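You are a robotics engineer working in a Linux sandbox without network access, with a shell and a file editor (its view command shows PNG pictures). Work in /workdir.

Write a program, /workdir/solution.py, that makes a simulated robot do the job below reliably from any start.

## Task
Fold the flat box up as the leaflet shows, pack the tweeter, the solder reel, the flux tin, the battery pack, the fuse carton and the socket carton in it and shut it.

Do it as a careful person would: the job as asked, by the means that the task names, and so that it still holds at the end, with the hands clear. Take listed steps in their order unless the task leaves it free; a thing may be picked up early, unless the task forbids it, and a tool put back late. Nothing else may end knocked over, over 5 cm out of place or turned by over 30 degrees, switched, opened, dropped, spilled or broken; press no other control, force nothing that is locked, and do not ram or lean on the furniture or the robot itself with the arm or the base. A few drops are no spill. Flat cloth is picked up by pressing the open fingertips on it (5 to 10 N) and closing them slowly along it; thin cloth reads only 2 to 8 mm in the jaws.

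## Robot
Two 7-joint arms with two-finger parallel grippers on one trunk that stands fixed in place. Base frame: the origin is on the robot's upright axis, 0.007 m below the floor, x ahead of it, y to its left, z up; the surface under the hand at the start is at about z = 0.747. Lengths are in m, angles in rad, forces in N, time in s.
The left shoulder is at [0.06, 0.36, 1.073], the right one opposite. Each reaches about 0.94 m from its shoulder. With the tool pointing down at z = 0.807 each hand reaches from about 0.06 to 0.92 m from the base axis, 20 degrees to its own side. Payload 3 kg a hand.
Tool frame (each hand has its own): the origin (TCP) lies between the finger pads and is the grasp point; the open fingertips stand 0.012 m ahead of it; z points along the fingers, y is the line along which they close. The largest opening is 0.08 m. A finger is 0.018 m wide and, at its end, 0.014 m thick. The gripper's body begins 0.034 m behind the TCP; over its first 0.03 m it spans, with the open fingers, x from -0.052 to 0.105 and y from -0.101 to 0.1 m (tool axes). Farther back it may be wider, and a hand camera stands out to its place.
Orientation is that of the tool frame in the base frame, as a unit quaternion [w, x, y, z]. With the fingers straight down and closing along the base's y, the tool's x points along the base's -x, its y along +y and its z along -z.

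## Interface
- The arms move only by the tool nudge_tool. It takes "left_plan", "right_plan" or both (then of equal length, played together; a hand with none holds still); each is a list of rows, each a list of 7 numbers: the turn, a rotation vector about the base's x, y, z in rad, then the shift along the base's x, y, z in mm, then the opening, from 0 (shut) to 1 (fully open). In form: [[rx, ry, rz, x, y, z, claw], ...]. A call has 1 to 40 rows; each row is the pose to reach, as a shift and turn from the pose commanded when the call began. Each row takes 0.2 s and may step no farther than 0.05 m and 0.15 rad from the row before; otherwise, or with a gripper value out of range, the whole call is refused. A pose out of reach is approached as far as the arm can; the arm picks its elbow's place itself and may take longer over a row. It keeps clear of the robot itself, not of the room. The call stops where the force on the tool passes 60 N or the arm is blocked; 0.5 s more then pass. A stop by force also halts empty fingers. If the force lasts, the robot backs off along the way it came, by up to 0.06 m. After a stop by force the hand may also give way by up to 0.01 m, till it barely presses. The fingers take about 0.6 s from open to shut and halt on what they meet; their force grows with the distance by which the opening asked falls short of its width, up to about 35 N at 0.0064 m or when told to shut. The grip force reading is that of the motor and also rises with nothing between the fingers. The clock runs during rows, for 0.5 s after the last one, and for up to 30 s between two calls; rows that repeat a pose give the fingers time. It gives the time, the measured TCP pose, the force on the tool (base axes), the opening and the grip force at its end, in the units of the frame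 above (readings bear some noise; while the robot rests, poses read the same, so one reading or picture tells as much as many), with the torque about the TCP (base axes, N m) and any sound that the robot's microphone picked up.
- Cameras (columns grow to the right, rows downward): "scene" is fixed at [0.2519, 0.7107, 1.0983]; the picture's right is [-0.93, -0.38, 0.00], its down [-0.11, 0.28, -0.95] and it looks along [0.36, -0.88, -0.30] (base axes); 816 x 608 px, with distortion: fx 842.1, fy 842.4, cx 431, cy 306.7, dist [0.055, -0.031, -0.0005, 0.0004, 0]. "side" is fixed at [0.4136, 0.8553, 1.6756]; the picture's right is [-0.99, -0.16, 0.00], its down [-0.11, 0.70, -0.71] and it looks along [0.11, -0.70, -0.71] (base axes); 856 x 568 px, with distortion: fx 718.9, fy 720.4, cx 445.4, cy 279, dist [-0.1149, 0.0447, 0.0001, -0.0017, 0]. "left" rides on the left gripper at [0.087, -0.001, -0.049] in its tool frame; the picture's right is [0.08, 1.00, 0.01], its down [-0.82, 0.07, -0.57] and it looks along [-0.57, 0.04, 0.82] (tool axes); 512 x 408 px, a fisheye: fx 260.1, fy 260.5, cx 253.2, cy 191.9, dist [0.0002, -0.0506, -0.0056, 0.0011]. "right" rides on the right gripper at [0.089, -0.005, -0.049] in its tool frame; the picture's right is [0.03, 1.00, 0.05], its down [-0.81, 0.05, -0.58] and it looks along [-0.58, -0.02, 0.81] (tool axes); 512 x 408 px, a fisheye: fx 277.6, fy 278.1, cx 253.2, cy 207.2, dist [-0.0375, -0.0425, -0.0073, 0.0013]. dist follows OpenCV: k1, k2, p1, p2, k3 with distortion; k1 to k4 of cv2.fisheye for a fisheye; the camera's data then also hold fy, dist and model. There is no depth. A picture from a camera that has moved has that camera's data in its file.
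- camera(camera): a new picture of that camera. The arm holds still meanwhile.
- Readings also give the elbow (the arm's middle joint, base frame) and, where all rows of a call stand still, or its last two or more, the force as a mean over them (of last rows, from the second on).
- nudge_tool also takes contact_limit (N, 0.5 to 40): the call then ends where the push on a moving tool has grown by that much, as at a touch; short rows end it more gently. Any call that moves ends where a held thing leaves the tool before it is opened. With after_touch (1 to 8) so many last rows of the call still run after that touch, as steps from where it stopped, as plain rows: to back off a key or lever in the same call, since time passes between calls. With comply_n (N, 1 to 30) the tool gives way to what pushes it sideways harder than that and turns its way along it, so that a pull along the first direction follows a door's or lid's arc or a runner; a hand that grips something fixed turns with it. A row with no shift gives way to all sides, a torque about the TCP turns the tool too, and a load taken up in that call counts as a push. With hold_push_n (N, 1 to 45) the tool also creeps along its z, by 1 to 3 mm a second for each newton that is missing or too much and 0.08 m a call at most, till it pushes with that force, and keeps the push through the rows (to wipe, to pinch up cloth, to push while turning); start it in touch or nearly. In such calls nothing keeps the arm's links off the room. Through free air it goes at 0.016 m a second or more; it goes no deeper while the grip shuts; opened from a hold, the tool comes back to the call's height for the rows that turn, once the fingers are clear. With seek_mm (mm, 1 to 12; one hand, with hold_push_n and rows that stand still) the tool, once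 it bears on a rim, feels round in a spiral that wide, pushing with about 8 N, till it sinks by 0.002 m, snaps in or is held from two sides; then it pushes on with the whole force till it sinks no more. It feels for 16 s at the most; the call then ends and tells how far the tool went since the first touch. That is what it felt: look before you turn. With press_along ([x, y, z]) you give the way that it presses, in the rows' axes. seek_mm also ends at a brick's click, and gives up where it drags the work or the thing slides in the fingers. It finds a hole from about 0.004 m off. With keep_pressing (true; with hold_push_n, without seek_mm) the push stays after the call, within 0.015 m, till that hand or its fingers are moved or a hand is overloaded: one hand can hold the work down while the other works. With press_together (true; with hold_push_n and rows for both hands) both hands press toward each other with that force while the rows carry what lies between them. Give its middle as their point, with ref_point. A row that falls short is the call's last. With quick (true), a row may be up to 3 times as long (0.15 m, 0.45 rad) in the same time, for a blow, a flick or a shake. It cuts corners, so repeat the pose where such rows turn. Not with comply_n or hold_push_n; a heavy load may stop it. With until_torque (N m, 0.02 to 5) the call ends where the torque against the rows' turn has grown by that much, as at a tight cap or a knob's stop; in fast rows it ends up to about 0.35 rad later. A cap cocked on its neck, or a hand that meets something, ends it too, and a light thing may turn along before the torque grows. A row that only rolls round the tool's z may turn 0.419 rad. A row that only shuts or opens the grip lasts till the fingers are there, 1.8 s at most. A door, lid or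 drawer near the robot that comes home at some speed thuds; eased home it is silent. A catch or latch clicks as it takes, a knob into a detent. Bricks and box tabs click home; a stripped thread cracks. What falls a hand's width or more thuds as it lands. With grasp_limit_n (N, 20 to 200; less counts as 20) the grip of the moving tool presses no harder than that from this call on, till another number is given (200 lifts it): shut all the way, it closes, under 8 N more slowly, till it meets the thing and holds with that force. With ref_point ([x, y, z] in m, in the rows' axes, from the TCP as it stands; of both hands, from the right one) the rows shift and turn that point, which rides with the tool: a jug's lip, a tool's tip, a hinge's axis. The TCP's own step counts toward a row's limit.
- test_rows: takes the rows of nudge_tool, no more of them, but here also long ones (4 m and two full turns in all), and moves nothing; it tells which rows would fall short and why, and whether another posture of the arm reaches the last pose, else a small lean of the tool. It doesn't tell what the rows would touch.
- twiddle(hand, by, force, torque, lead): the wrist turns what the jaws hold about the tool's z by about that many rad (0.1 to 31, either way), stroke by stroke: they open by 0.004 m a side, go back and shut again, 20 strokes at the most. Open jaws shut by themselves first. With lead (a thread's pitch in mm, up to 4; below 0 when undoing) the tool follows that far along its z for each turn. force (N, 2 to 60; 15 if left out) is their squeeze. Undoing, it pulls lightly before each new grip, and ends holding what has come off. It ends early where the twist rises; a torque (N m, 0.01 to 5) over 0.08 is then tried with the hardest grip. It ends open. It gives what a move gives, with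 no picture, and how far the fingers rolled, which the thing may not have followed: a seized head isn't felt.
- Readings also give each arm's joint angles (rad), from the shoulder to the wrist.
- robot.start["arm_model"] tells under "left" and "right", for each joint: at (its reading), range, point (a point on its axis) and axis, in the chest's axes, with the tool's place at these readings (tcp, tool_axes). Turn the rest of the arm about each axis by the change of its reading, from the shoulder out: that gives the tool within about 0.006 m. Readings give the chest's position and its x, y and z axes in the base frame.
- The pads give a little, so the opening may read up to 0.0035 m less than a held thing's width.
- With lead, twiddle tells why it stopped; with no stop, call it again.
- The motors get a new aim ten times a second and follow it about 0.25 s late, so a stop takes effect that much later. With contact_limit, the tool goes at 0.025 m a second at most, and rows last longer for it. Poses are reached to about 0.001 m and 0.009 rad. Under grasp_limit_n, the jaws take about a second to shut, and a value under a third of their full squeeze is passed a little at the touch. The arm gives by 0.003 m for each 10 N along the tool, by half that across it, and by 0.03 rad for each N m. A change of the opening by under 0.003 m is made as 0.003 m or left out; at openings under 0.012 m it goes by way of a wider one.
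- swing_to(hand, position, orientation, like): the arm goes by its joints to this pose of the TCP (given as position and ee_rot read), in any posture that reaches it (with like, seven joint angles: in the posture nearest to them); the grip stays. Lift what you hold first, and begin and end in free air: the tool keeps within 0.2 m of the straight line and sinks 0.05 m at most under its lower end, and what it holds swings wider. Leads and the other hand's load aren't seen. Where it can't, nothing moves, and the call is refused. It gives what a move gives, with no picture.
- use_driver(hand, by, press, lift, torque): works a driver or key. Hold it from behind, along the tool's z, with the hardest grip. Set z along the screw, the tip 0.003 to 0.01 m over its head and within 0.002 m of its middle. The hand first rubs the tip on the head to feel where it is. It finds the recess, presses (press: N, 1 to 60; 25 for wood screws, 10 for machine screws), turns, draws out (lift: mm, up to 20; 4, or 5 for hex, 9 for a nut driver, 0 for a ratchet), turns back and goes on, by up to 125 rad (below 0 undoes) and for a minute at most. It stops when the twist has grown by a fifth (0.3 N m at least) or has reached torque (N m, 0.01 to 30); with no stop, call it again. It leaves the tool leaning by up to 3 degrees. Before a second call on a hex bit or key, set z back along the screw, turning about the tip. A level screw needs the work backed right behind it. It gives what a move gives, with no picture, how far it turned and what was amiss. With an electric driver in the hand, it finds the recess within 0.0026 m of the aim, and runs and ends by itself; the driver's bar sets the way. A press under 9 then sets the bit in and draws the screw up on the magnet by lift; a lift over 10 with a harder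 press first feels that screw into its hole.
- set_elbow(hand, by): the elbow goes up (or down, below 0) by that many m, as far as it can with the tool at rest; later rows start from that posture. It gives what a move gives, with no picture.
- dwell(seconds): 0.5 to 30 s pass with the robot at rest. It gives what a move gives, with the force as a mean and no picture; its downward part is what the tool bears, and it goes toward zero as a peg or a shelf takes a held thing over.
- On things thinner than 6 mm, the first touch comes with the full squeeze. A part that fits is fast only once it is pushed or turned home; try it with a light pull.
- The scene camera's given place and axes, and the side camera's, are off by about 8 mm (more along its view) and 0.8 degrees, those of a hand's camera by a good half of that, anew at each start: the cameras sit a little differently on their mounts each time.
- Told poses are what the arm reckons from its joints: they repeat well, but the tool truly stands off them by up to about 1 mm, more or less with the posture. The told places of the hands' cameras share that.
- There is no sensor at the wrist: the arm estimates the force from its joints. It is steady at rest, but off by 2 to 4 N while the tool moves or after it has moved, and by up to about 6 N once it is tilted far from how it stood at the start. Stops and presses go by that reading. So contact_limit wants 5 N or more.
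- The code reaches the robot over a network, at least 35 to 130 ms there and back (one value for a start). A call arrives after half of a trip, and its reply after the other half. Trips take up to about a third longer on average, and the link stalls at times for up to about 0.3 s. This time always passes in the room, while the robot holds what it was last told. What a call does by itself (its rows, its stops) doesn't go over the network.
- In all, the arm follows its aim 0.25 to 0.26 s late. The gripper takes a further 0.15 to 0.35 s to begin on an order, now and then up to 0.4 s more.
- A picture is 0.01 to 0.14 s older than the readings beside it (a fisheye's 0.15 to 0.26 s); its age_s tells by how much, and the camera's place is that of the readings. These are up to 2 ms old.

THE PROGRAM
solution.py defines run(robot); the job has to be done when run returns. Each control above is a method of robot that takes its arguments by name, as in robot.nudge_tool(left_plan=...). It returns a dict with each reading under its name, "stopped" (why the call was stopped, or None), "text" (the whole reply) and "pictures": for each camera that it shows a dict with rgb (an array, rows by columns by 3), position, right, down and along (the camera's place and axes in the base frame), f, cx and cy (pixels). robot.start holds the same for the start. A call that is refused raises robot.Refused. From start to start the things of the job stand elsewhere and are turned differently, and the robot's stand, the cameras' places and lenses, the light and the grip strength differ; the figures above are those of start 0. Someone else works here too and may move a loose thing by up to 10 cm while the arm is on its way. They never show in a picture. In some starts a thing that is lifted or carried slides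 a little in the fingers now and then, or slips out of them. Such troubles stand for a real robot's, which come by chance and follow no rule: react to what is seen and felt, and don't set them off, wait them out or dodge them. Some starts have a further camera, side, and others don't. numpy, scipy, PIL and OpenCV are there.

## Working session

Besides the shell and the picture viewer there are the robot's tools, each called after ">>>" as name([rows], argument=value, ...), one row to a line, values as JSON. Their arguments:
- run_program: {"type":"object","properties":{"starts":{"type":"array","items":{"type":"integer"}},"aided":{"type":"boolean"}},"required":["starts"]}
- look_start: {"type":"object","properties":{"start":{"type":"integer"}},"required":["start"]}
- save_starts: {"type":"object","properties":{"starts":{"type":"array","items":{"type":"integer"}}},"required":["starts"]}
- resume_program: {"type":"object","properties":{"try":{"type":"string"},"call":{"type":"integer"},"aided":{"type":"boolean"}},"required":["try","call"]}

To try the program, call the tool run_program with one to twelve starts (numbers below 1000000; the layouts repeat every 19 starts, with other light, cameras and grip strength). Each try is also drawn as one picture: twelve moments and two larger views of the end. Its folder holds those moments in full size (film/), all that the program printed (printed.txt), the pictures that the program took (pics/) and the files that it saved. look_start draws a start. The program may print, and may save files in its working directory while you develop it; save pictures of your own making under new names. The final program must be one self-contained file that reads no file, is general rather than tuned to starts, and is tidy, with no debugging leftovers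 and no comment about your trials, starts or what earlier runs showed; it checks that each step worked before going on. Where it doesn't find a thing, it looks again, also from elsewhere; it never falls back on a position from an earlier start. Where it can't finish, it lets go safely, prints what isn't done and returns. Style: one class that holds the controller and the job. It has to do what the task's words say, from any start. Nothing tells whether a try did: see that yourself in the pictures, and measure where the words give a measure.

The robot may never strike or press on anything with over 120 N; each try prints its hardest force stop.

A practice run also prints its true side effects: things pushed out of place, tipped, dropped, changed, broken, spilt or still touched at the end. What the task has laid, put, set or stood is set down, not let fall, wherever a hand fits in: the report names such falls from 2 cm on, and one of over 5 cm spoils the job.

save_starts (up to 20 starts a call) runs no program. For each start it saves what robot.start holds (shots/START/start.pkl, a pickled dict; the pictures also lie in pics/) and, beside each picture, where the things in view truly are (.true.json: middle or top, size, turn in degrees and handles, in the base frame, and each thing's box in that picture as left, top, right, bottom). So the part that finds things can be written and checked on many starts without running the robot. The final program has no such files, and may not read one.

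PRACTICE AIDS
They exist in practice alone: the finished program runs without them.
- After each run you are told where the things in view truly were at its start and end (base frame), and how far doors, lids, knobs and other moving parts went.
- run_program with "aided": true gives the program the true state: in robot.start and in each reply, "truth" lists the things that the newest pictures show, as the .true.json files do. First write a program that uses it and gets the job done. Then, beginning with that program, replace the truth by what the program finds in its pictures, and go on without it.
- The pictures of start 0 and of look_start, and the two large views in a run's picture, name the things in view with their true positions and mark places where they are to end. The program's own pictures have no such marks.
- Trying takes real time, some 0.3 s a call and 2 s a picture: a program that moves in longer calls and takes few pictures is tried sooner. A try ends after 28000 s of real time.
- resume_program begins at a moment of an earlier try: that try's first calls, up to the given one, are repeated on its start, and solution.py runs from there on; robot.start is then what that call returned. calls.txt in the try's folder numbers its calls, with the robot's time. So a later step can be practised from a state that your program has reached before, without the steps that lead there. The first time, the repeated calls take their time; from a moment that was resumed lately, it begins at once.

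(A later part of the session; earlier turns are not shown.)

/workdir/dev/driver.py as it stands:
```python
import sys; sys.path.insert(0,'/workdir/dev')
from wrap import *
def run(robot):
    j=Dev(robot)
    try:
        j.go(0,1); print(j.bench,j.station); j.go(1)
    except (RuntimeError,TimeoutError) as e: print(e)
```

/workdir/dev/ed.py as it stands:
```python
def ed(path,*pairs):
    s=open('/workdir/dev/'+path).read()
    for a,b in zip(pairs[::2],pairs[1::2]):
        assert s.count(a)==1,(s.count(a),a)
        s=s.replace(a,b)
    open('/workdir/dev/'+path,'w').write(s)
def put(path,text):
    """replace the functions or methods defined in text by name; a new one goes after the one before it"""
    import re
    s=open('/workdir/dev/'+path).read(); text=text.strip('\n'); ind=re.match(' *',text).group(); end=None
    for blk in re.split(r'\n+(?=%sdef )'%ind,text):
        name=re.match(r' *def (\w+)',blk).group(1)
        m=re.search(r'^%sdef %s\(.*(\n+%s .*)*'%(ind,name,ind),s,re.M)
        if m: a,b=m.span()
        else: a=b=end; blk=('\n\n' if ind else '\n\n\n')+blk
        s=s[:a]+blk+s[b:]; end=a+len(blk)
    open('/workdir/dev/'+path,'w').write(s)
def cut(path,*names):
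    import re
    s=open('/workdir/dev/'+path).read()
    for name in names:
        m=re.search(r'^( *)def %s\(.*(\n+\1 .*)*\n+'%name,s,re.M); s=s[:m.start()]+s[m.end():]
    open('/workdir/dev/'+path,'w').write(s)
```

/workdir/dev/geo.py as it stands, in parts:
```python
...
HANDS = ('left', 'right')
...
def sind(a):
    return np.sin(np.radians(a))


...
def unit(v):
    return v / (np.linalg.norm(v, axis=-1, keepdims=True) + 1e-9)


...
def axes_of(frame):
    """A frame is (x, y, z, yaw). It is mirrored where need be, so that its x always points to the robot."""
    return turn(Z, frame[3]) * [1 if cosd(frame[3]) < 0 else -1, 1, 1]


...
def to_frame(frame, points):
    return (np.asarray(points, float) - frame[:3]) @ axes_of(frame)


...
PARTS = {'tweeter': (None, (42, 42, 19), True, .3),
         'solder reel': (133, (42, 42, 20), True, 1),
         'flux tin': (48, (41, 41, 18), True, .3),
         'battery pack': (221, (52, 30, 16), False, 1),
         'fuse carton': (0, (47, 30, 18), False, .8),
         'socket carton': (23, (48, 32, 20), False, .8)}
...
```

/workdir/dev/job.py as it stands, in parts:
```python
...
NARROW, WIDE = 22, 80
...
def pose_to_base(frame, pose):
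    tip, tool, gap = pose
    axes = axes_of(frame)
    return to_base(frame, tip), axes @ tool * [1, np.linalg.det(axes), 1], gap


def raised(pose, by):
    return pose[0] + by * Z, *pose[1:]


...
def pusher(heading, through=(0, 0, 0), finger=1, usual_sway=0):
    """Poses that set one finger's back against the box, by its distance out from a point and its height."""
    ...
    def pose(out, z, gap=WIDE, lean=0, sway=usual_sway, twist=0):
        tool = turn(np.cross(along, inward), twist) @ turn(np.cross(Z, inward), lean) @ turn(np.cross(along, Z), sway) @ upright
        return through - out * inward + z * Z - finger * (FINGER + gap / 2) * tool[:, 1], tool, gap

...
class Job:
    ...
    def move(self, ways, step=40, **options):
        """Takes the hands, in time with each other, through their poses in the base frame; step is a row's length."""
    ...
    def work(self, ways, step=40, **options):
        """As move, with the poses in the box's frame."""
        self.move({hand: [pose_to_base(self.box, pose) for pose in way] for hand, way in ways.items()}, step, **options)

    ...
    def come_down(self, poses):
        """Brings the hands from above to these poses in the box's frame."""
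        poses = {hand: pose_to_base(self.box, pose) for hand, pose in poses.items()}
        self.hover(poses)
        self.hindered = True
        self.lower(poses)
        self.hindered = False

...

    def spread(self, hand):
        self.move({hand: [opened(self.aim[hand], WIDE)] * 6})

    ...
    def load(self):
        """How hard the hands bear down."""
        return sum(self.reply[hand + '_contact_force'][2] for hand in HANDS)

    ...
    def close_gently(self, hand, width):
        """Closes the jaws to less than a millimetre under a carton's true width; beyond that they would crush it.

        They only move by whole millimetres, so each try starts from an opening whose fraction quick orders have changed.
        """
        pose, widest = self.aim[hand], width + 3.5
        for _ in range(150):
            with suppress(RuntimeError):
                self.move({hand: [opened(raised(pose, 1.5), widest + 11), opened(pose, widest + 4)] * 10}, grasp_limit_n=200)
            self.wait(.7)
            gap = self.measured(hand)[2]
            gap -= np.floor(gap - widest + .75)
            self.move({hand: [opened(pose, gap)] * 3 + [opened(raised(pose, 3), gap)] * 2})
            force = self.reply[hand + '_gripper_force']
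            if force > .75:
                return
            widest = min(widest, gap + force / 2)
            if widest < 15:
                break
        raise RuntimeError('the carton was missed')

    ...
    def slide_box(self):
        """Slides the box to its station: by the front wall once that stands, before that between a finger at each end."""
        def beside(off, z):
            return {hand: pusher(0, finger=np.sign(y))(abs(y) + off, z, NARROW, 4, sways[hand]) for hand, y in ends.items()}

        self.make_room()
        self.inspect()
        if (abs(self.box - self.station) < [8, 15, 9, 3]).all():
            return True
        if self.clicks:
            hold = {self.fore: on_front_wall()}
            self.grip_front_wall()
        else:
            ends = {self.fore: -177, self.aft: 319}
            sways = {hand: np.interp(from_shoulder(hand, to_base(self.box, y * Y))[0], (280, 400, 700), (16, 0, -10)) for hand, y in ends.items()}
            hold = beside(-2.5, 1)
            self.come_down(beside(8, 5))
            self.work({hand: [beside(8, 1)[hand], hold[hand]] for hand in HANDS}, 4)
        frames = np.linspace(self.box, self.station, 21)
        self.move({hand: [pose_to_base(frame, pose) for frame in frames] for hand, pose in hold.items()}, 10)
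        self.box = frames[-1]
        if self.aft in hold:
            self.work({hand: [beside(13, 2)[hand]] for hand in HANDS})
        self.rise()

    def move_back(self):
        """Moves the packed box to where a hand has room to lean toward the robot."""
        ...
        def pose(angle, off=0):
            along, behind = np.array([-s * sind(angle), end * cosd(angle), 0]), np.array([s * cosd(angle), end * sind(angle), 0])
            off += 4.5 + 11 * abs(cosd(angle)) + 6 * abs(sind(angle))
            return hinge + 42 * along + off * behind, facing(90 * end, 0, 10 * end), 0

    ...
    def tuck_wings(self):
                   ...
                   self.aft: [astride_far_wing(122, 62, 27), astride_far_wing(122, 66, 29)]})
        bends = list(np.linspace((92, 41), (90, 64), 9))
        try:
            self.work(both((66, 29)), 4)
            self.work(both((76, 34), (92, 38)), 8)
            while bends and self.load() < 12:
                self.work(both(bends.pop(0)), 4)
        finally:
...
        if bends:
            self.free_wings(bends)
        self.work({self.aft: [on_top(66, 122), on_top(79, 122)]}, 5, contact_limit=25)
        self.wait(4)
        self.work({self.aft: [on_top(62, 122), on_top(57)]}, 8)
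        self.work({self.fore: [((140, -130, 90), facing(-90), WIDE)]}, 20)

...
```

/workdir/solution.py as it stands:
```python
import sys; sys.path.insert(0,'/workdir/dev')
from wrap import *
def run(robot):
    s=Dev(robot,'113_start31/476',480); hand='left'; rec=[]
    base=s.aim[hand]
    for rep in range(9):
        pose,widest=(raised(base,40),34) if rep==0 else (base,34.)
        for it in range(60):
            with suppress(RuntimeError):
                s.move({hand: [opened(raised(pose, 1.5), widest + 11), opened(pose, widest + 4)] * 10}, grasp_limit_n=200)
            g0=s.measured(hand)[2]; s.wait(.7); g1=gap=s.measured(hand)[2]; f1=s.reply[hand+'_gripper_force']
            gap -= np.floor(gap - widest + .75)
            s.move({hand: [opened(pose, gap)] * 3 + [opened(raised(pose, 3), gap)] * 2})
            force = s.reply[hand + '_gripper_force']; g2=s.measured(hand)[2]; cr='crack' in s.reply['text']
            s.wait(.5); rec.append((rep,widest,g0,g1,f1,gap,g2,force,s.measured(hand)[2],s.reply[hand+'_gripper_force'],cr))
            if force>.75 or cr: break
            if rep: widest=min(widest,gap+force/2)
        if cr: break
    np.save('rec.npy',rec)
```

>>> resume_program(try="113_start31", call=480)

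```text
start 31: the program ran to its end; ended at 5848 s after 2160 calls; force stops 1, the hardest at 62 N; side effects: none; picture: runs/121_start31/film.png
truly, at the start (base frame, m): flat box middle [0.527, -0.051, 0.741], turned 174.0 degrees; tweeter middle [0.691, -0.343, 0.75], turned 4.0 degrees; flat box inside top [0.526, -0.052, 0.742], turned 174.0 degrees; solder reel middle [0.399, -0.419, 0.749], turned -60.0 degrees; flux tin middle [0.443, 0.271, 0.749], turned -109.0 degrees; battery pack middle [0.52, -0.442, 0.748], turned -2.0 degrees; fuse carton middle [0.712, 0.135, 0.748], turned 166.0 degrees; socket carton middle [0.501, 0.164, 0.749], turned -160.0 degrees; flat box inner wall middle [0.543, 0.104, 0.741], turned to 0.0 degrees (shut 90.0, open 0.0); flat box wall top middle [0.54, 0.079, 0.741], turned to -0.0 degrees (shut 90.0, open 0.0); flat box front wall middle [0.538, 0.053, 0.741], turned to -0.0 degrees (shut 90.0, open 0.0); flat box right front ear middle [0.42, 0.068, 0.741], turned to -0.0 degrees (shut 90.0, open 0.0); flat box lid flap middle [0.495, -0.347, 0.741], turned to 0.0 degrees (shut 90.0, open 0.0); flat box left front ear middle [0.656, 0.043, 0.741], turned to -0.0 degrees (shut 90.0, open 0.0); flat box left lid wing middle [0.613, -0.267, 0.741], turned to 0.0 degrees (shut 90.0, open 0.0); flat box lid middle [0.505, -0.253, 0.741], turned to 0.0 degrees (shut 90.0, open 0.0)
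truly, at the end (base frame, m): flat box middle [0.471, 0.027, 0.741], turned 172.0 degrees; tweeter middle [0.691, -0.343, 0.75], turned 4.0 degrees; flat box inside top [0.471, 0.026, 0.742], turned 172.0 degrees; solder reel middle [0.399, -0.419, 0.749], turned -60.0 degrees; flux tin middle [0.443, 0.308, 0.749], turned -107.0 degrees; battery pack middle [0.538, -0.448, 0.748], turned -10.0 degrees; fuse carton middle [0.675, 0.192, 0.748], turned 165.0 degrees; socket carton middle [0.377, 0.257, 0.749], turned 162.0 degrees; yellow jack plug middle [0.357, 0.368, 0.746], turned 135.0 degrees; flat box right front ear middle [0.414, 0.114, 0.763], turned to 89.6 degrees (shut 90.0, open 0.0); red jack plug middle [0.438, 0.4, 0.746], turned 174.0 degrees; flat box wall top middle [0.482, 0.105, 0.786], turned to 89.2 degrees (shut 90.0, open 0.0); flat box front wall middle [0.482, 0.109, 0.763], turned to 89.3 degrees (shut 90.0, open 0.0); green jack plug middle [0.498, 0.383, 0.746], turned -141.0 degrees; flat box inner wall middle [0.481, 0.101, 0.764], turned to 89.8 degrees (shut 90.0, open 0.0); flat box right side middle [0.375, 0.04, 0.763], turned to 89.5 degrees (shut 90.0, open 0.0)
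truly, parts that move: flat box inner wall turns from 90 (shut) to 0 (open) degrees: 0 at the start, 0 to 109.4 on the way, 89.8 at the end; flat box wall top turns from 90 (shut) to 0 (open) degrees: -0 at the start, -0 to 97.8 on the way, 89.2 at the end; flat box front wall turns from 90 (shut) to 0 (open) degrees: -0 at the start, -0 to 93.3 on the way, 89.3 at the end; flat box right front ear turns from 90 (shut) to 0 (open) degrees: -0 at the start, -14.4 to 138.6 on the way, 89.6 at the end; flat box lid flap turns from 90 (shut) to 0 (open) degrees: 0 at the start, 0 to 2.2 on the way, 1.4 at the end; flat box left front ear turns from 90 (shut) to 0 (open) degrees: -0 at the start, -17.9 to 138.7 on the way, 89.6 at the end; flat box left lid wing turns from 90 (shut) to 0 (open) degrees: 0 at the start, 0 to 0.1 on the way, 0.1 at the end; flat box lid turns from 90 (shut) to 0 (open) degrees: 0 at the start, 0 to 8.7 on the way, 3.4 at the end
```

```bash
cd /workdir/dev; python - <<'EOF'
import numpy as np; np.set_printoptions(precision=2,suppress=True,linewidth=200)
R=np.load('../runs/121_start31/rec.npy'); rep,w,g0,g1,f1,gap,g2,f2,g3,f3,cr=R.T
print(len(R)); 
for n,x in (('g1-g0',g1-g0),('g2-gap',g2-gap),('g3-g2',g3-g2),('f1',f1),('f2 free',f2[rep==0]),('f3 free',f3[rep==0])): print(n,np.percentile(x,[0,1,5,25,50,75,95,99,100]))
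k=(gap<32.6)&(rep>0); print(R[k][np.argsort(-gap[k])][:,[0,1,5,6,7,8,9,10]])
EOF
```

```text
540
g1-g0 [0. 0. 0. 0. 0. 0. 0. 0. 0.]
g2-gap [-0.2 -0.2 -0.2 -0.   0.   0.   0.1  0.2  0.2]
g3-g2 [0. 0. 0. 0. 0. 0. 0. 0. 0.]
f1 [0.  0.  0.  0.  0.1 0.1 0.2 0.2 0.3]
f2 free [0.  0.  0.  0.  0.  0.1 0.1 0.2 0.2]
f3 free [0.  0.  0.  0.  0.1 0.1 0.2 0.2 0.2]
[[ 7.   32.85 32.5  ... 32.5   0.1   0.  ]
 [ 7.   32.5  32.5  ... 32.5   0.1   0.  ]
 [ 7.   32.5  32.5  ... 32.5   0.    0.  ]
 ...
 [ 2.   17.7  17.4  ... 17.4   0.    0.  ]
 [ 2.   17.45 17.3  ... 17.3   0.1   0.  ]
 [ 2.   17.3  16.6  ... 16.6   0.    0.  ]]
```

```bash
cd /workdir/dev; python - <<'EOF'
import numpy as np; np.set_printoptions(precision=2,suppress=True,linewidth=200)
from collections import Counter
R=np.load('../runs/121_start31/rec.npy'); rep,w,g0,g1,f1,gap,g2,f2,g3,f3,cr=R.T
e=np.round(g2-gap,1)+0; print(sorted(Counter(e.tolist()).items()))
n=np.round(g1-gap)
for k in np.unique(n): print(k,sorted(Counter(e[n==k].tolist()).items()))
u=np.unique(np.round(np.r_[g1,g2],2)); print(u[(u>27)&(u<39.5)])
print(np.percentile(g1-w,[0,5,50,95,100]))
print(np.c_[g1,gap,g2][abs(e)>.15][:14].tolist())
EOF
```

```text
[(-0.2, 47), (-0.1, 16), (0.0, 425), (0.1, 32), (0.2, 20)]
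4.0 [(-0.2, 23), (0.0, 379), (0.2, 20)]
5.0 [(-0.2, 24), (-0.1, 16), (0.0, 46), (0.1, 32)]
[27.2 27.4 27.5 27.7 27.8 28.  28.2 28.3 28.5 28.6 28.8 29.  29.1 29.3 29.4 29.6 29.8 29.9 30.1 30.2 30.4 30.6 30.7 30.9 31.  31.2 31.4 31.5 31.7 31.8 32.  32.2 32.3 32.5 32.6 32.8 33.  33.1 33.3
 33.4 33.6 33.8 33.9 34.1 34.2 34.4 34.6 34.7 34.9 35.  35.2 35.4 35.5 35.7 35.8 36.  36.2 36.3 36.5 36.6 36.8 37.  37.1 37.3 37.4 37.6 37.8 37.9 38.1 38.2 38.4 38.6]
[3.4  3.55 4.   4.45 4.6 ]
[[38.6, 33.6, 33.4], [38.6, 33.6, 33.4], [38.6, 33.6, 33.4], [38.1, 34.1, 33.9], [38.1, 34.1, 33.9], [38.1, 34.1, 33.9], [38.6, 33.6, 33.4], [38.6, 33.6, 33.4], [38.1, 34.1, 33.9], [31.7, 27.7, 27.5], [26.9, 22.9, 22.700000000000003], [26.9, 22.9, 22.700000000000003], [23.7, 19.7, 19.5], [23.7, 19.7, 19.5]]
```

```bash
cd /workdir/dev; python - <<'EOF'
import glob,re,itertools,numpy as np
out=[]
for d in sorted(sum((glob.glob(f'/workdir/runs/{r}*') for r in ('092','096','103','104','106','112','113')),[])):
    try: L=[l for l in open(d+'/log.txt')]
    except: continue
    for k,g in itertools.groupby(L,lambda l:l.split()[2].startswith('close_gently')):
        g=list(g)
        if k and len(g)>2:
            G=[int(m.group(1)) for l in g for m in [re.search(r' g(\d+)',l)] if m]; out.append(G[1]-G[-1])
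print(np.bincount(np.clip(out,0,12)))
EOF
```

```text
[ 1  1 23 48 36  7  3  1  1  0  0  1  1]
```

```bash
cd /workdir/dev; python - <<'EOF'
from ed import *
ed('job.py','width + 3.5','width + 4.5','widest + .75','widest + .6','range(150)','range(250)')
EOF
./F 113_start37 112 150 | cut -c1-130 | grep -v "tuck_el\|look_fr"; cat ../runs/113_start37/printed.txt | cut -c1-150; grep slide_box ../runs/096_start18/rep.txt | cut -c1-130; python - <<'EOF'
from wrap import *; import glob
for n in (39,153): D=pickle.load(open(f'../runs/113_start37/{n}.pkl','rb')); print(D['box'],D['station'],D['bench'])
f=max(glob.glob('../runs/113_start37/[0-9]*.pkl'),key=lambda f:int(f.split('/')[-1][:-4])); 
for f in sorted(glob.glob('../runs/113_start37/*.pkl'),key=lambda f:int(f.split('/')[-1].strip('c.pkl')))[-9:-4]:
    D=pickle.load(open(f,'rb')); print(f[-8:],[to_frame(D['box'],1000*np.array(D['T'][k]['centre'])).round().tolist() for k in PARTS])
EOF
```

```text
116 hover:251 l[1 -209 95] f[-1 0 -1] g22 r[0 352 95] f[-1 0 1] g22 b[0 2 2]
119 slide_box:593 l[0 -200 3] f[-2 -3 0] g22 r[0 342 2] f[1 6 0] g22 b[0 0 2]
120 slide_box:595 l[108 -145 3] f[2 -1 6] g22 r[-120 348 2] f[1 6 2] g22 b[24 38 2] y24
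121 rise:265 l[109 -144 109] f[1 -1 1] g31 r[-121 348 109] f[-2 3 0] g31 b[24 38 71] y24 t6 li=10 fr=6 to=4 in=4
125 close_up:398 l[-72 -126 129] f[-1 1 -1] r[-50 430 250] f[1 2 1] b[0 0 2]
128 hover:251 l[126 -202 95] f[-1 1 0] g59 b[0 0 2]
131 take:454 l[126 -202 6] f[0 1 0] g38 b[0 0 2]
132 carry:490 l[126 -202 34] f[-1 1 0] g38 b[0 0 2]
133 carry:491 l[131 -224 34] f[-1 2 -1] g38 b[0 0 2]
136 carry:501 l[132 -224 31] f[0 0 1] g50 b[0 0 2]
137 carry:502 l[131 -223 95] f[0 1 0] g50 b[0 0 2]
138 close_up:398 l[131 -224 130] f[-2 -1 0] r[-50 430 250] f[0 2 1] b[0 0 2]
144 hover:251 l[0 -209 94] f[0 1 2] g22 r[-1 351 96] f[-1 2 0] g22 b[0 2 2]
147 slide_box:593 l[0 -201 3] f[0 -5 0] g21 r[0 342 2] f[0 5 2] g21 b[1 0 2]
148 slide_box:595 l[99 -122 3] f[1 -5 2] g21 r[-132 369 3] f[-1 6 2] g21 b[14 60 2] y25
149 slide_box:598 l[0 -213 3] f[-1 0 1] g22 r[-1 356 4] f[1 0 1] g22 b[0 1 2]
150 rise:265 l[0 -214 109] f[0 0 0] g32 r[0 356 109] f[0 1 1] g32 b[0 1 2]
[ 462.5 -628.3  737.2  185. ] [505.   30.  737.2 185. ]
Setback in moving the box within reach: stopped in row 25 (right hand): the force on the tool passed its limit at 63 N (the readings are from after th
Setback in packing the flux tin: the flux tin was missed
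  ! 178 slide_box ['stopped in row 25 (right hand): the force on the tool passed its limit at 68 N (the readin']
  ! 209 slide_box ['stopped in row 7 (right hand): the force on the tool passed its limit at 74 N (the reading']
[567.4  59.2 737.2 137.1] [505.   30.  737.2 185. ] [ 462.5 -628.3  737.2  185. ]
[505.   31.4 737.2 185.2] [505.   30.  737.2 185. ] [ 462.5 -628.3  737.2  185. ]
c670.pkl [[-2.0, 41.0, 14.0], [-49.0, 39.0, 13.0], [51.0, 41.0, 12.0], [1.0, -22.0, 11.0], [61.0, -22.0, 12.0], [40.0, 430.0, 11.0]]
c741.pkl [[-2.0, 41.0, 14.0], [-49.0, 39.0, 13.0], [51.0, 41.0, 12.0], [1.0, -22.0, 11.0], [61.0, -22.0, 12.0], [-56.0, -23.0, 14.0]]
/744.pkl [[-2.0, 41.0, 14.0], [-49.0, 39.0, 13.0], [51.0, 41.0, 12.0], [1.0, -22.0, 11.0], [61.0, -22.0, 12.0], [-56.0, -23.0, 14.0]]
c744.pkl [[-2.0, 41.0, 14.0], [-49.0, 39.0, 13.0], [51.0, 41.0, 12.0], [1.0, -22.0, 11.0], [61.0, -22.0, 12.0], [-56.0, -23.0, 14.0]]
/751.pkl [[-2.0, 42.0, 14.0], [-49.0, 39.0, 13.0], [51.0, 41.0, 12.0], [1.0, -22.0, 11.0], [61.0, -22.0, 12.0], [-56.0, -23.0, 14.0]]
```

```bash
cd /workdir/dev; python - <<'EOF'
from ed import *
ed('job.py','''def raised(pose, by):
    return pose[0] + by * Z, *pose[1:]
''','''def shifted(pose, by):
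    return pose[0] + by, *pose[1:]


def raised(pose, by):
    return shifted(pose, by * Z)
''','''            away = {self.fore: axes_of(self.box) @ [45, 0, 0], self.aft: axes_of(self.box) @ [-17, 0, 0]}
            self.move({hand: [(tip + away[hand], tool, gap)] for hand, (tip, tool, gap) in self.aim.items()}, 8)
''','''            self.part_hands(axes_of(self.box)[:, 0], 45, -17)
''','''    def spread(self, hand):
''','''    def part_hands(self, along, *shifts):
        """Frees what is clamped between the fore hand and the aft hand."""
        self.move({hand: [shifted(self.aim[hand], by * along)] for hand, by in zip((self.fore, self.aft), shifts)}, 8)

    def spread(self, hand):
''','''        def beside(off, z):
            return {hand: pusher(0, finger=np.sign(y))(abs(y) + off, z, NARROW, 4, sways[hand]) for hand, y in ends.items()}
''','''        def beside(off, up=0):
            return {hand: pusher(0, finger=np.sign(y))(abs(y) + off, up + max(1, .6 + 9 * abs(sind(sways[hand]))), NARROW, 4, sways[hand])
                    for hand, y in ends.items()}
''','''            hold = beside(-2.5, 1)
            self.come_down(beside(8, 5))
            self.work({hand: [beside(8, 1)[hand], hold[hand]] for hand in HANDS}, 4)
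''','''            hold = beside(-2.5)
            self.come_down(beside(8, 4))
            self.work({hand: [beside(8)[hand], hold[hand]] for hand in HANDS}, 4)
''','''        self.move({hand: [pose_to_base(frame, pose) for frame in frames] for hand, pose in hold.items()}, 10)
        self.box = frames[-1]
        if self.aft in hold:
            self.work({hand: [beside(13, 2)[hand]] for hand in HANDS})
''','''        try:
            self.move({hand: [pose_to_base(frame, pose) for frame in frames] for hand, pose in hold.items()}, 10)
            self.box = frames[-1]
        finally:
            if self.aft in hold:
                self.part_hands(unit(self.aim[self.fore][0] - self.aim[self.aft][0]), 15, -15)
''')
EOF
cat ../runs/113_start3{2,4}/printed.txt | cut -c1-130; grep "lower\|carry" ../runs/113_start3{2,4}/rep.txt | cut -c1-150; ./F 113_start36 150 162 | cut -c1-120; head -1 ../runs/113_start36/printed.txt
```

```text
[ 478.6 -540.8  730.9  187. ] [511.2 -90.  730.9 367. ]
Carrying the socket carton: stopped in row 6 (right hand): the force on the tool changed by as much as was asked; the commanded po
Carrying the socket carton: stopped in row 5 (right hand): the force on the tool changed by as much as was asked; the commanded po
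Setback in packing the socket carton: stopped in row 3 (right hand): the held thing left the tool; the commanded pose is now the m
[ 458.3 -648.5  747.4  181. ] [534.5  30.  747.4 181. ]
Carrying the flux tin: stopped in row 6 (left hand): the force on the tool changed by as much as was asked; the commanded pose now
Setback in packing the fuse carton: stopped in row 5 (left hand): the held thing left the tool; the commanded pose is now the meas
../runs/113_start32/rep.txt:  ! 776 lower ['stopped in row 6 (right hand): the force on the tool changed by as much as was asked; the ']
../runs/113_start32/rep.txt:  ! 780 lower ['stopped in row 5 (right hand): the force on the tool changed by as much as was asked; the ']
../runs/113_start34/rep.txt:  ! 592 lower ['stopped in row 6 (left hand): the force on the tool changed by as much as was asked; the c']
156 re644 l[163 -29 1] f[5 -2 0] g21 r[-102 11 5] f[-1 0 26] g79 b[-3 0 2] s+=2
157 re646 l[159 -33 1] f[6 -1 -2] g21 r[-105 12 6] f[-7 1 25] g79 b[-7 0 2] y-1 s+=8
158 re646 l[157 -34 1] f[8 -2 -1] g21 r[-105 12 6] f[-8 1 24] g79 b[-7 0 2] y-1 s+=14
159 re646 l[155 -34 1] f[12 -3 -1] g20 r[-106 12 6] f[-8 3 27] g79 b[-8 0 2] y-1
160 rise:265 l[150 -32 111] f[0 1 0] g30 r[-99 12 96] f[0 0 -1] g79 b[-20 4 2] y-3 s+=8
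[ 306.6 -581.   731.   176. ] [461.3  30.  731.  176. ]
```

```bash
cd /workdir/dev; ./F 113_start32 768 790 | cut -c1-90; echo; grep -h "^77[3-9] \|^780 " ../runs/113_start32/log.txt | cut -c1-90;  grep -h "^58[6-9] \|^59[0-5] " ../runs/113_start34/log.txt | cut -c1-90; grep "left the tool" ../runs/113_start3{2,4}/rep.txt | cut -c1-140
```

```text
768 close_gently:468 b[0 0 1]
769 close_gently:471 r[-116 -310 9] f[0 2 -1] g50 b[0 0 1]
770 close_gently:467 r[-117 -310 6] f[0 3 -1] g54 b[0 0 1]
771 close_gently:468 b[0 0 1]
772 close_gently:471 r[-117 -310 8] f[0 3 -1] g49 b[0 0 1]
773 carry:490 r[-116 -310 68] f[-1 1 0] g49 b[0 0 1]
774 carry:491 r[-105 -286 56] f[-1 2 0] g49 b[0 0 1]
777 carry:490 r[-105 -286 55] f[-1 1 -1] g49 b[0 0 1]
778 carry:491 r[-117 -310 68] f[0 2 -1] g49 b[0 0 1]
781 carry:501 r[-116 -310 47] f[0 1 0] g61 b[0 0 1]
782 carry:502 r[-116 -309 112] f[0 2 0] g61 b[0 0 1]
783 close_up:398 l[91 445 250] f[0 0 0] r[-116 -310 129] f[0 1 -1] b[0 0 1]
786 hover:251 r[-114 -313 94] f[0 3 0] g55 b[0 0 1]
789 close_gently:467 r[-115 -312 5] f[-1 1 -1] g41 b[0 0 1]
790 close_gently:468 b[0 0 1]

773 1577s carry:490 r[-116 -310 68] f[-1 1 0] g49 b[-0 -0 1] y-0
774 1578s carry:491 r[-105 -286 56] f[-1 2 0] g49 b[-0 -0 1] y-0
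775 1579s lower:246 r[-105 -286 37] f[-1 1 0] g49 b[-0 -0 1] y-0
776 1581s lower:247 r[-105 -286 23] f[-1 1 2] g49 b[-0 -0 1] y-0
777 1582s carry:490 r[-105 -286 55] f[-1 1 -1] g49 b[-0 -0 1] y-0
778 1584s carry:491 r[-117 -310 68] f[-0 2 -1] g49 b[-0 -0 1] y-0
779 1585s lower:246 r[-116 -310 36] f[-0 2 -0] g49 b[-0 -0 1] y-0
780 1586s lower:247 r[-116 -309 23] f[-0 1 2] g49 b[-0 -0 1] y-0
586 1116s lower:246 l[-178 -205 34] f[-0 1 1] g64 b[0 1 2] y0
587 1118s lower:247 l[-178 -205 6] f[-1 1 1] g64 b[0 1 2] y0
588 1121s take:454 l[-178 -205 6] f[-1 1 1] g40 b[0 1 2] y0
589 1123s carry:490 l[-178 -206 55] f[-1 2 1] g40 b[0 1 2] y0
590 1126s carry:491 l[49 39 71] f[-1 2 0] g40 b[0 1 2] y0
591 1127s lower:246 l[50 40 37] f[-1 2 0] g40 b[0 1 2] y0
592 1129s lower:247 l[49 40 14] f[-1 0 2] g40 b[0 1 2] y0
593 1132s carry:501 l[49 40 39] f[-1 1 0] g52 b[0 1 2] y0
594 1133s carry:502 l[ 50 40 103] f[-2 3 1] g52 b[0 1 2] y0
595 1134s close_up:398 l[ 50 40 130] f[ 0 1 -1] g80 r[ 98 385 250] f[ 0 1 -2] g80 b[0 1 2]
../runs/113_start32/rep.txt:  ! 319 fold_front ['stopped in row 2 (right hand): the held thing left the tool; the commanded pose is now the'
../runs/113_start32/rep.txt:  ! 983 close_gently ['stopped in row 3 (right hand): the held thing left the tool; the commanded pose is now th
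../runs/113_start34/rep.txt:  ! 690 close_gently ['stopped in row 5 (left hand): the held thing left the tool; the commanded pose is now the
```

```bash
cd /workdir/dev; grep -c "part_hands" job.py; python -c "import wrap" && cp driver.py ../solution.py; cp job.py job_ctx14.py
```

```text
3
```

>>> run_program(starts=[27,46,31,56,44,39,40,41,47,49], aided=true)

```text
start 27: the program ran to its end; ended at 2597 s after 1220 calls; force stops 0; side effects: none; picture: runs/122_start27/film.png
truly, at the start (base frame, m): flat box middle [0.703, -0.104, 0.742], turned 169.0 degrees; tweeter middle [0.631, 0.235, 0.752], turned 167.0 degrees; flat box inside top [0.703, -0.105, 0.744], turned 169.0 degrees; solder reel middle [0.512, -0.144, 0.75], turned -46.0 degrees; flux tin middle [0.809, 0.163, 0.75], turned -119.0 degrees; battery pack middle [0.541, 0.021, 0.749], turned 165.0 degrees; fuse carton middle [0.91, -0.404, 0.751], turned -100.0 degrees; socket carton middle [0.65, -0.462, 0.751], turned -39.0 degrees; flat box right lid wing middle [0.558, -0.287, 0.742], turned to 0.0 degrees (shut 90.0, open 0.0); flat box right front ear middle [0.606, 0.023, 0.742], turned to -0.0 degrees (shut 90.0, open 0.0); flat box lid middle [0.666, -0.304, 0.742], turned to 0.0 degrees (shut 90.0, open 0.0); flat box right back ear middle [0.567, -0.184, 0.742], turned to 0.0 degrees (shut 90.0, open 0.0); flat box back wall middle [0.684, -0.206, 0.742], turned to -0.0 degrees (shut 90.0, open 0.0); flat box lid flap middle [0.649, -0.397, 0.742], turned to 0.0 degrees (shut 90.0, open 0.0); flat box inner wall middle [0.732, 0.049, 0.742], turned to 0.0 degrees (shut 90.0, open 0.0); flat box wall top middle [0.727, 0.024, 0.742], turned to -0.0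 degrees (shut 90.0, open 0.0)
truly, at the end (base frame, m): flat box middle [0.569, 0.029, 0.742], turned -179.0 degrees; tweeter middle [0.569, -0.013, 0.755], turned -179.0 degrees; flat box inside top [0.569, 0.027, 0.744], turned -179.0 degrees; solder reel middle [0.614, -0.013, 0.753], turned -106.0 degrees; flux tin middle [0.519, -0.014, 0.753], turned -82.0 degrees; battery pack middle [0.567, 0.05, 0.752], turned -178.0 degrees; fuse carton middle [0.511, 0.05, 0.754], turned 1.0 degrees; socket carton middle [0.626, 0.052, 0.754], turned 1.0 degrees; flat box lid middle [0.569, 0.023, 0.787], turned to 91.9 degrees (shut 90.0, open 0.0); flat box wall top middle [0.567, 0.108, 0.788], turned to 86.1 degrees (shut 90.0, open 0.0); flat box lid flap middle [0.567, 0.098, 0.768], turned to 92.9 degrees (shut 90.0, open 0.0); flat box inner wall middle [0.567, 0.104, 0.766], turned to 93.0 degrees (shut 90.0, open 0.0); flat box front wall middle [0.567, 0.111, 0.765], turned to 89.4 degrees (shut 90.0, open 0.0); flat box left lid wing middle [0.661, 0.028, 0.769], turned to 87.5 degrees (shut 90.0, open 0.0); flat box right lid wing middle [0.476, 0.024, 0.769], turned to 87.5 degrees (shut 90.0, open 0.0); flat box left front ear middle [0.635, 0.109, 0.765], turned to 89.6 degrees (shut 90.0, open 0.0)
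truly, parts that move: flat box right lid wing turns from 90 (shut) to 0 (open) degrees: 0 at the start, 0 to 111.9 on the way, 87.5 at the end; flat box right front ear turns from 90 (shut) to 0 (open) degrees: -0 at the start, -10.6 to 138.6 on the way, 89.6 at the end; flat box lid turns from 90 (shut) to 0 (open) degrees: 0 at the start, 0 to 91.9 on the way, 91.9 at the end; flat box right back ear turns from 90 (shut) to 0 (open) degrees: 0 at the start, -10.9 to 158.7 on the way, 91.8 at the end; flat box back wall turns from 90 (shut) to 0 (open) degrees: -0 at the start, -0.1 to 88.4 on the way, 88.4 at the end; flat box lid flap turns from 90 (shut) to 0 (open) degrees: 0 at the start, 0 to 158.1 on the way, 92.9 at the end; flat box inner wall turns from 90 (shut) to 0 (open) degrees: 0 at the start, 0 to 109.2 on the way, 93 at the end; flat box wall top turns from 90 (shut) to 0 (open) degrees: -0 at the start, -0 to 98.9 on the way, 86.1 at the end
[ 426.7 -641.5  741.3  176. ] [560.9  20.  741.3 176. ]

start 46: the program ran to its end; ended at 4792 s after 2087 calls; force stops 0; side effects: none; picture: runs/122_start46/film.png
truly, at the start (base frame, m): flat box middle [0.703, -0.104, 0.742], turned 169.0 degrees; tweeter middle [0.631, 0.235, 0.752], turned 167.0 degrees; flat box inside top [0.703, -0.105, 0.744], turned 169.0 degrees; solder reel middle [0.512, -0.144, 0.75], turned -46.0 degrees; flux tin middle [0.809, 0.163, 0.75], turned -119.0 degrees; battery pack middle [0.541, 0.021, 0.749], turned 165.0 degrees; fuse carton middle [0.91, -0.404, 0.751], turned -100.0 degrees; socket carton middle [0.65, -0.462, 0.751], turned -39.0 degrees; flat box right front ear middle [0.606, 0.023, 0.742], turned to -0.0 degrees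 (shut 90.0, open 0.0); flat box right side middle [0.586, -0.082, 0.742], turned to 0.0 degrees (shut 90.0, open 0.0); flat box inner wall middle [0.732, 0.049, 0.742], turned to 0.0 degrees (shut 90.0, open 0.0); flat box wall top middle [0.727, 0.024, 0.742], turned to -0.0 degrees (shut 90.0, open 0.0); flat box front wall middle [0.722, -0.001, 0.742], turned to -0.0 degrees (shut 90.0, open 0.0); flat box right lid wing middle [0.558, -0.287, 0.742], turned to 0.0 degrees (shut 90.0, open 0.0); flat box right back ear middle [0.567, -0.184, 0.742], turned to 0.0 degrees (shut 90.0, open 0.0); flat box lid middle [0.666, -0.304, 0.742], turned to 0.0 degrees (shut 90.0, open 0.0)
truly, at the end (base frame, m): flat box middle [0.566, 0.028, 0.742], turned -175.0 degrees; tweeter middle [0.57, -0.016, 0.755], turned 176.0 degrees; flat box inside top [0.566, 0.026, 0.744], turned -175.0 degrees; solder reel middle [0.618, -0.005, 0.753], turned -107.0 degrees; flux tin middle [0.518, -0.016, 0.753], turned -82.0 degrees; battery pack middle [0.564, 0.047, 0.752], turned -176.0 degrees; fuse carton middle [0.506, 0.043, 0.754], turned 5.0 degrees; socket carton middle [0.621, 0.053, 0.754], turned 4.0 degrees; flat box lid middle [0.566, 0.022, 0.786], turned to 92.5 degrees (shut 90.0, open 0.0); flat box wall top middle [0.559, 0.106, 0.788], turned to 84.6 degrees (shut 90.0, open 0.0); flat box lid flap middle [0.56, 0.096, 0.767], turned to 93.4 degrees (shut 90.0, open 0.0); flat box inner wall middle [0.56, 0.102, 0.766], turned to 94.5 degrees (shut 90.0, open 0.0); flat box front wall middle [0.559, 0.109, 0.765], turned to 89.4 degrees (shut 90.0, open 0.0); flat box left lid wing middle [0.658, 0.032, 0.769], turned to 87.5 degrees (shut 90.0, open 0.0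); flat box right lid wing middle [0.474, 0.017, 0.769], turned to 87.5 degrees (shut 90.0, open 0.0); flat box left front ear middle [0.628, 0.111, 0.765], turned to 89.6 degrees (shut 90.0, open 0.0)
truly, parts that move: flat box right front ear turns from 90 (shut) to 0 (open) degrees: -0 at the start, -11 to 139.9 on the way, 89.6 at the end; flat box right side turns from 90 (shut) to 0 (open) degrees: 0 at the start, 0 to 141.9 on the way, 89.2 at the end; flat box inner wall turns from 90 (shut) to 0 (open) degrees: 0 at the start, -0.1 to 109.6 on the way, 94.5 at the end; flat box wall top turns from 90 (shut) to 0 (open) degrees: -0 at the start, -0.1 to 98.8 on the way, 84.6 at the end; flat box front wall turns from 90 (shut) to 0 (open) degrees: -0 at the start, -0 to 93.7 on the way, 89.4 at the end; flat box right lid wing turns from 90 (shut) to 0 (open) degrees: 0 at the start, 0 to 116.4 on the way, 87.5 at the end; flat box right back ear turns from 90 (shut) to 0 (open) degrees: 0 at the start, -11.2 to 158.8 on the way, 89.6 at the end; flat box lid turns from 90 (shut) to 0 (open) degrees: 0 at the start, 0 to 92.5 on the way, 92.5 at the end
[ 426.7 -641.5  741.2  176. ] [560.9  20.  741.2 176. ]
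Setback in moving the tweeter aside: the tweeter was missed

start 31: the program ran to its end; ended at 3134 s after 1435 calls; force stops 1, the hardest at 60 N; side effects: sp jacks broken; picture: runs/122_start31/film.png
truly, at the start (base frame, m): flat box middle [0.527, -0.051, 0.741], turned 174.0 degrees; tweeter middle [0.691, -0.343, 0.75], turned 4.0 degrees; flat box inside top [0.526, -0.052, 0.742], turned 174.0 degrees; solder reel middle [0.399, -0.419, 0.749], turned -60.0 degrees; flux tin middle [0.443, 0.271, 0.749], turned -109.0 degrees; battery pack middle [0.52, -0.442, 0.748], turned -2.0 degrees; fuse carton middle [0.712, 0.135, 0.748], turned 166.0 degrees; socket carton middle [0.501, 0.164, 0.749], turned -160.0 degrees; flat box inner wall middle [0.543, 0.104, 0.741], turned to 0.0 degrees (shut 90.0, open 0.0); flat box wall top middle [0.54, 0.079, 0.741], turned to -0.0 degrees (shut 90.0, open 0.0); flat box front wall middle [0.538, 0.053, 0.741], turned to -0.0 degrees (shut 90.0, open 0.0); flat box right front ear middle [0.42, 0.068, 0.741], turned to -0.0 degrees (shut 90.0, open 0.0); flat box lid flap middle [0.495, -0.347, 0.741], turned to 0.0 degrees (shut 90.0, open 0.0); flat box left front ear middle [0.656, 0.043, 0.741], turned to -0.0 degrees (shut 90.0, open 0.0); flat box left lid wing middle [0.613, -0.267, 0.741], turned to 0.0 degrees (shut 90.0, open 0.0); flat box lid middle [0.505, -0.253, 0.741], turned to 0.0 degrees (shut 90.0, open 0.0)
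truly, at the end (base frame, m): flat box middle [0.534, 0.026, 0.741], turned -168.0 degrees; tweeter middle [0.542, -0.017, 0.753], turned 16.0 degrees; flat box inside top [0.534, 0.024, 0.742], turned -168.0 degrees; solder reel middle [0.589, -0.003, 0.752], turned -74.0 degrees; flux tin middle [0.491, -0.026, 0.752], turned -57.0 degrees; battery pack middle [0.528, 0.046, 0.751], turned 12.0 degrees; fuse carton middle [0.471, 0.033, 0.751], turned -169.0 degrees; socket carton middle [0.588, 0.059, 0.752], turned -169.0 degrees; flat box lid middle [0.535, 0.021, 0.784], turned to 90.3 degrees (shut 90.0, open 0.0); flat box wall top middle [0.518, 0.103, 0.786], turned to 89.8 degrees (shut 90.0, open 0.0); flat box lid flap middle [0.52, 0.095, 0.765], turned to 94.2 degrees (shut 90.0, open 0.0); flat box inner wall middle [0.519, 0.099, 0.764], turned to 89.3 degrees (shut 90.0, open 0.0); flat box front wall middle [0.518, 0.106, 0.763], turned to 89.3 degrees (shut 90.0, open 0.0); flat box left lid wing middle [0.625, 0.043, 0.767], turned to 87.5 degrees (shut 90.0, open 0.0); flat box right lid wing middle [0.443, 0.005, 0.767], turned to 87.5 degrees (shut 90.0, open 0.0); flat box left front ear middle [0.585, 0.116, 0.763], turned to 89.6 degrees (shut 90.0, open 0.0)
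truly, parts that move: flat box inner wall turns from 90 (shut) to 0 (open) degrees: 0 at the start, 0 to 105.4 on the way, 89.3 at the end; flat box wall top turns from 90 (shut) to 0 (open) degrees: -0 at the start, -0 to 98.5 on the way, 89.8 at the end; flat box front wall turns from 90 (shut) to 0 (open) degrees: -0 at the start, -0 to 93.2 on the way, 89.3 at the end; flat box right front ear turns from 90 (shut) to 0 (open) degrees: -0 at the start, -14.1 to 138.7 on the way, 89.6 at the end; flat box lid flap turns from 90 (shut) to 0 (open) degrees: 0 at the start, 0 to 160.1 on the way, 94.2 at the end; flat box left front ear turns from 90 (shut) to 0 (open) degrees: -0 at the start, -18.5 to 139.2 on the way, 89.6 at the end; flat box left lid wing turns from 90 (shut) to 0 (open) degrees: 0 at the start, 0 to 103.1 on the way, 87.5 at the end; flat box lid turns from 90 (shut) to 0 (open) degrees: 0 at the start, 0 to 90.3 on the way, 90.3 at the end
[ 327.  -680.   739.4  180. ] [439.   30.  739.4 180. ]
Setback in locking the front wall: stopped in row 2 (left hand): the force on the tool passed its limit at 60 N (the readings are from after the stop); the commanded pose is now the measured one

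start 56: the program ran to its end; ended at 2703 s after 1290 calls; force stops 1, the hardest at 66 N; side effects: spares lid is still touched; picture: runs/122_start56/film.png
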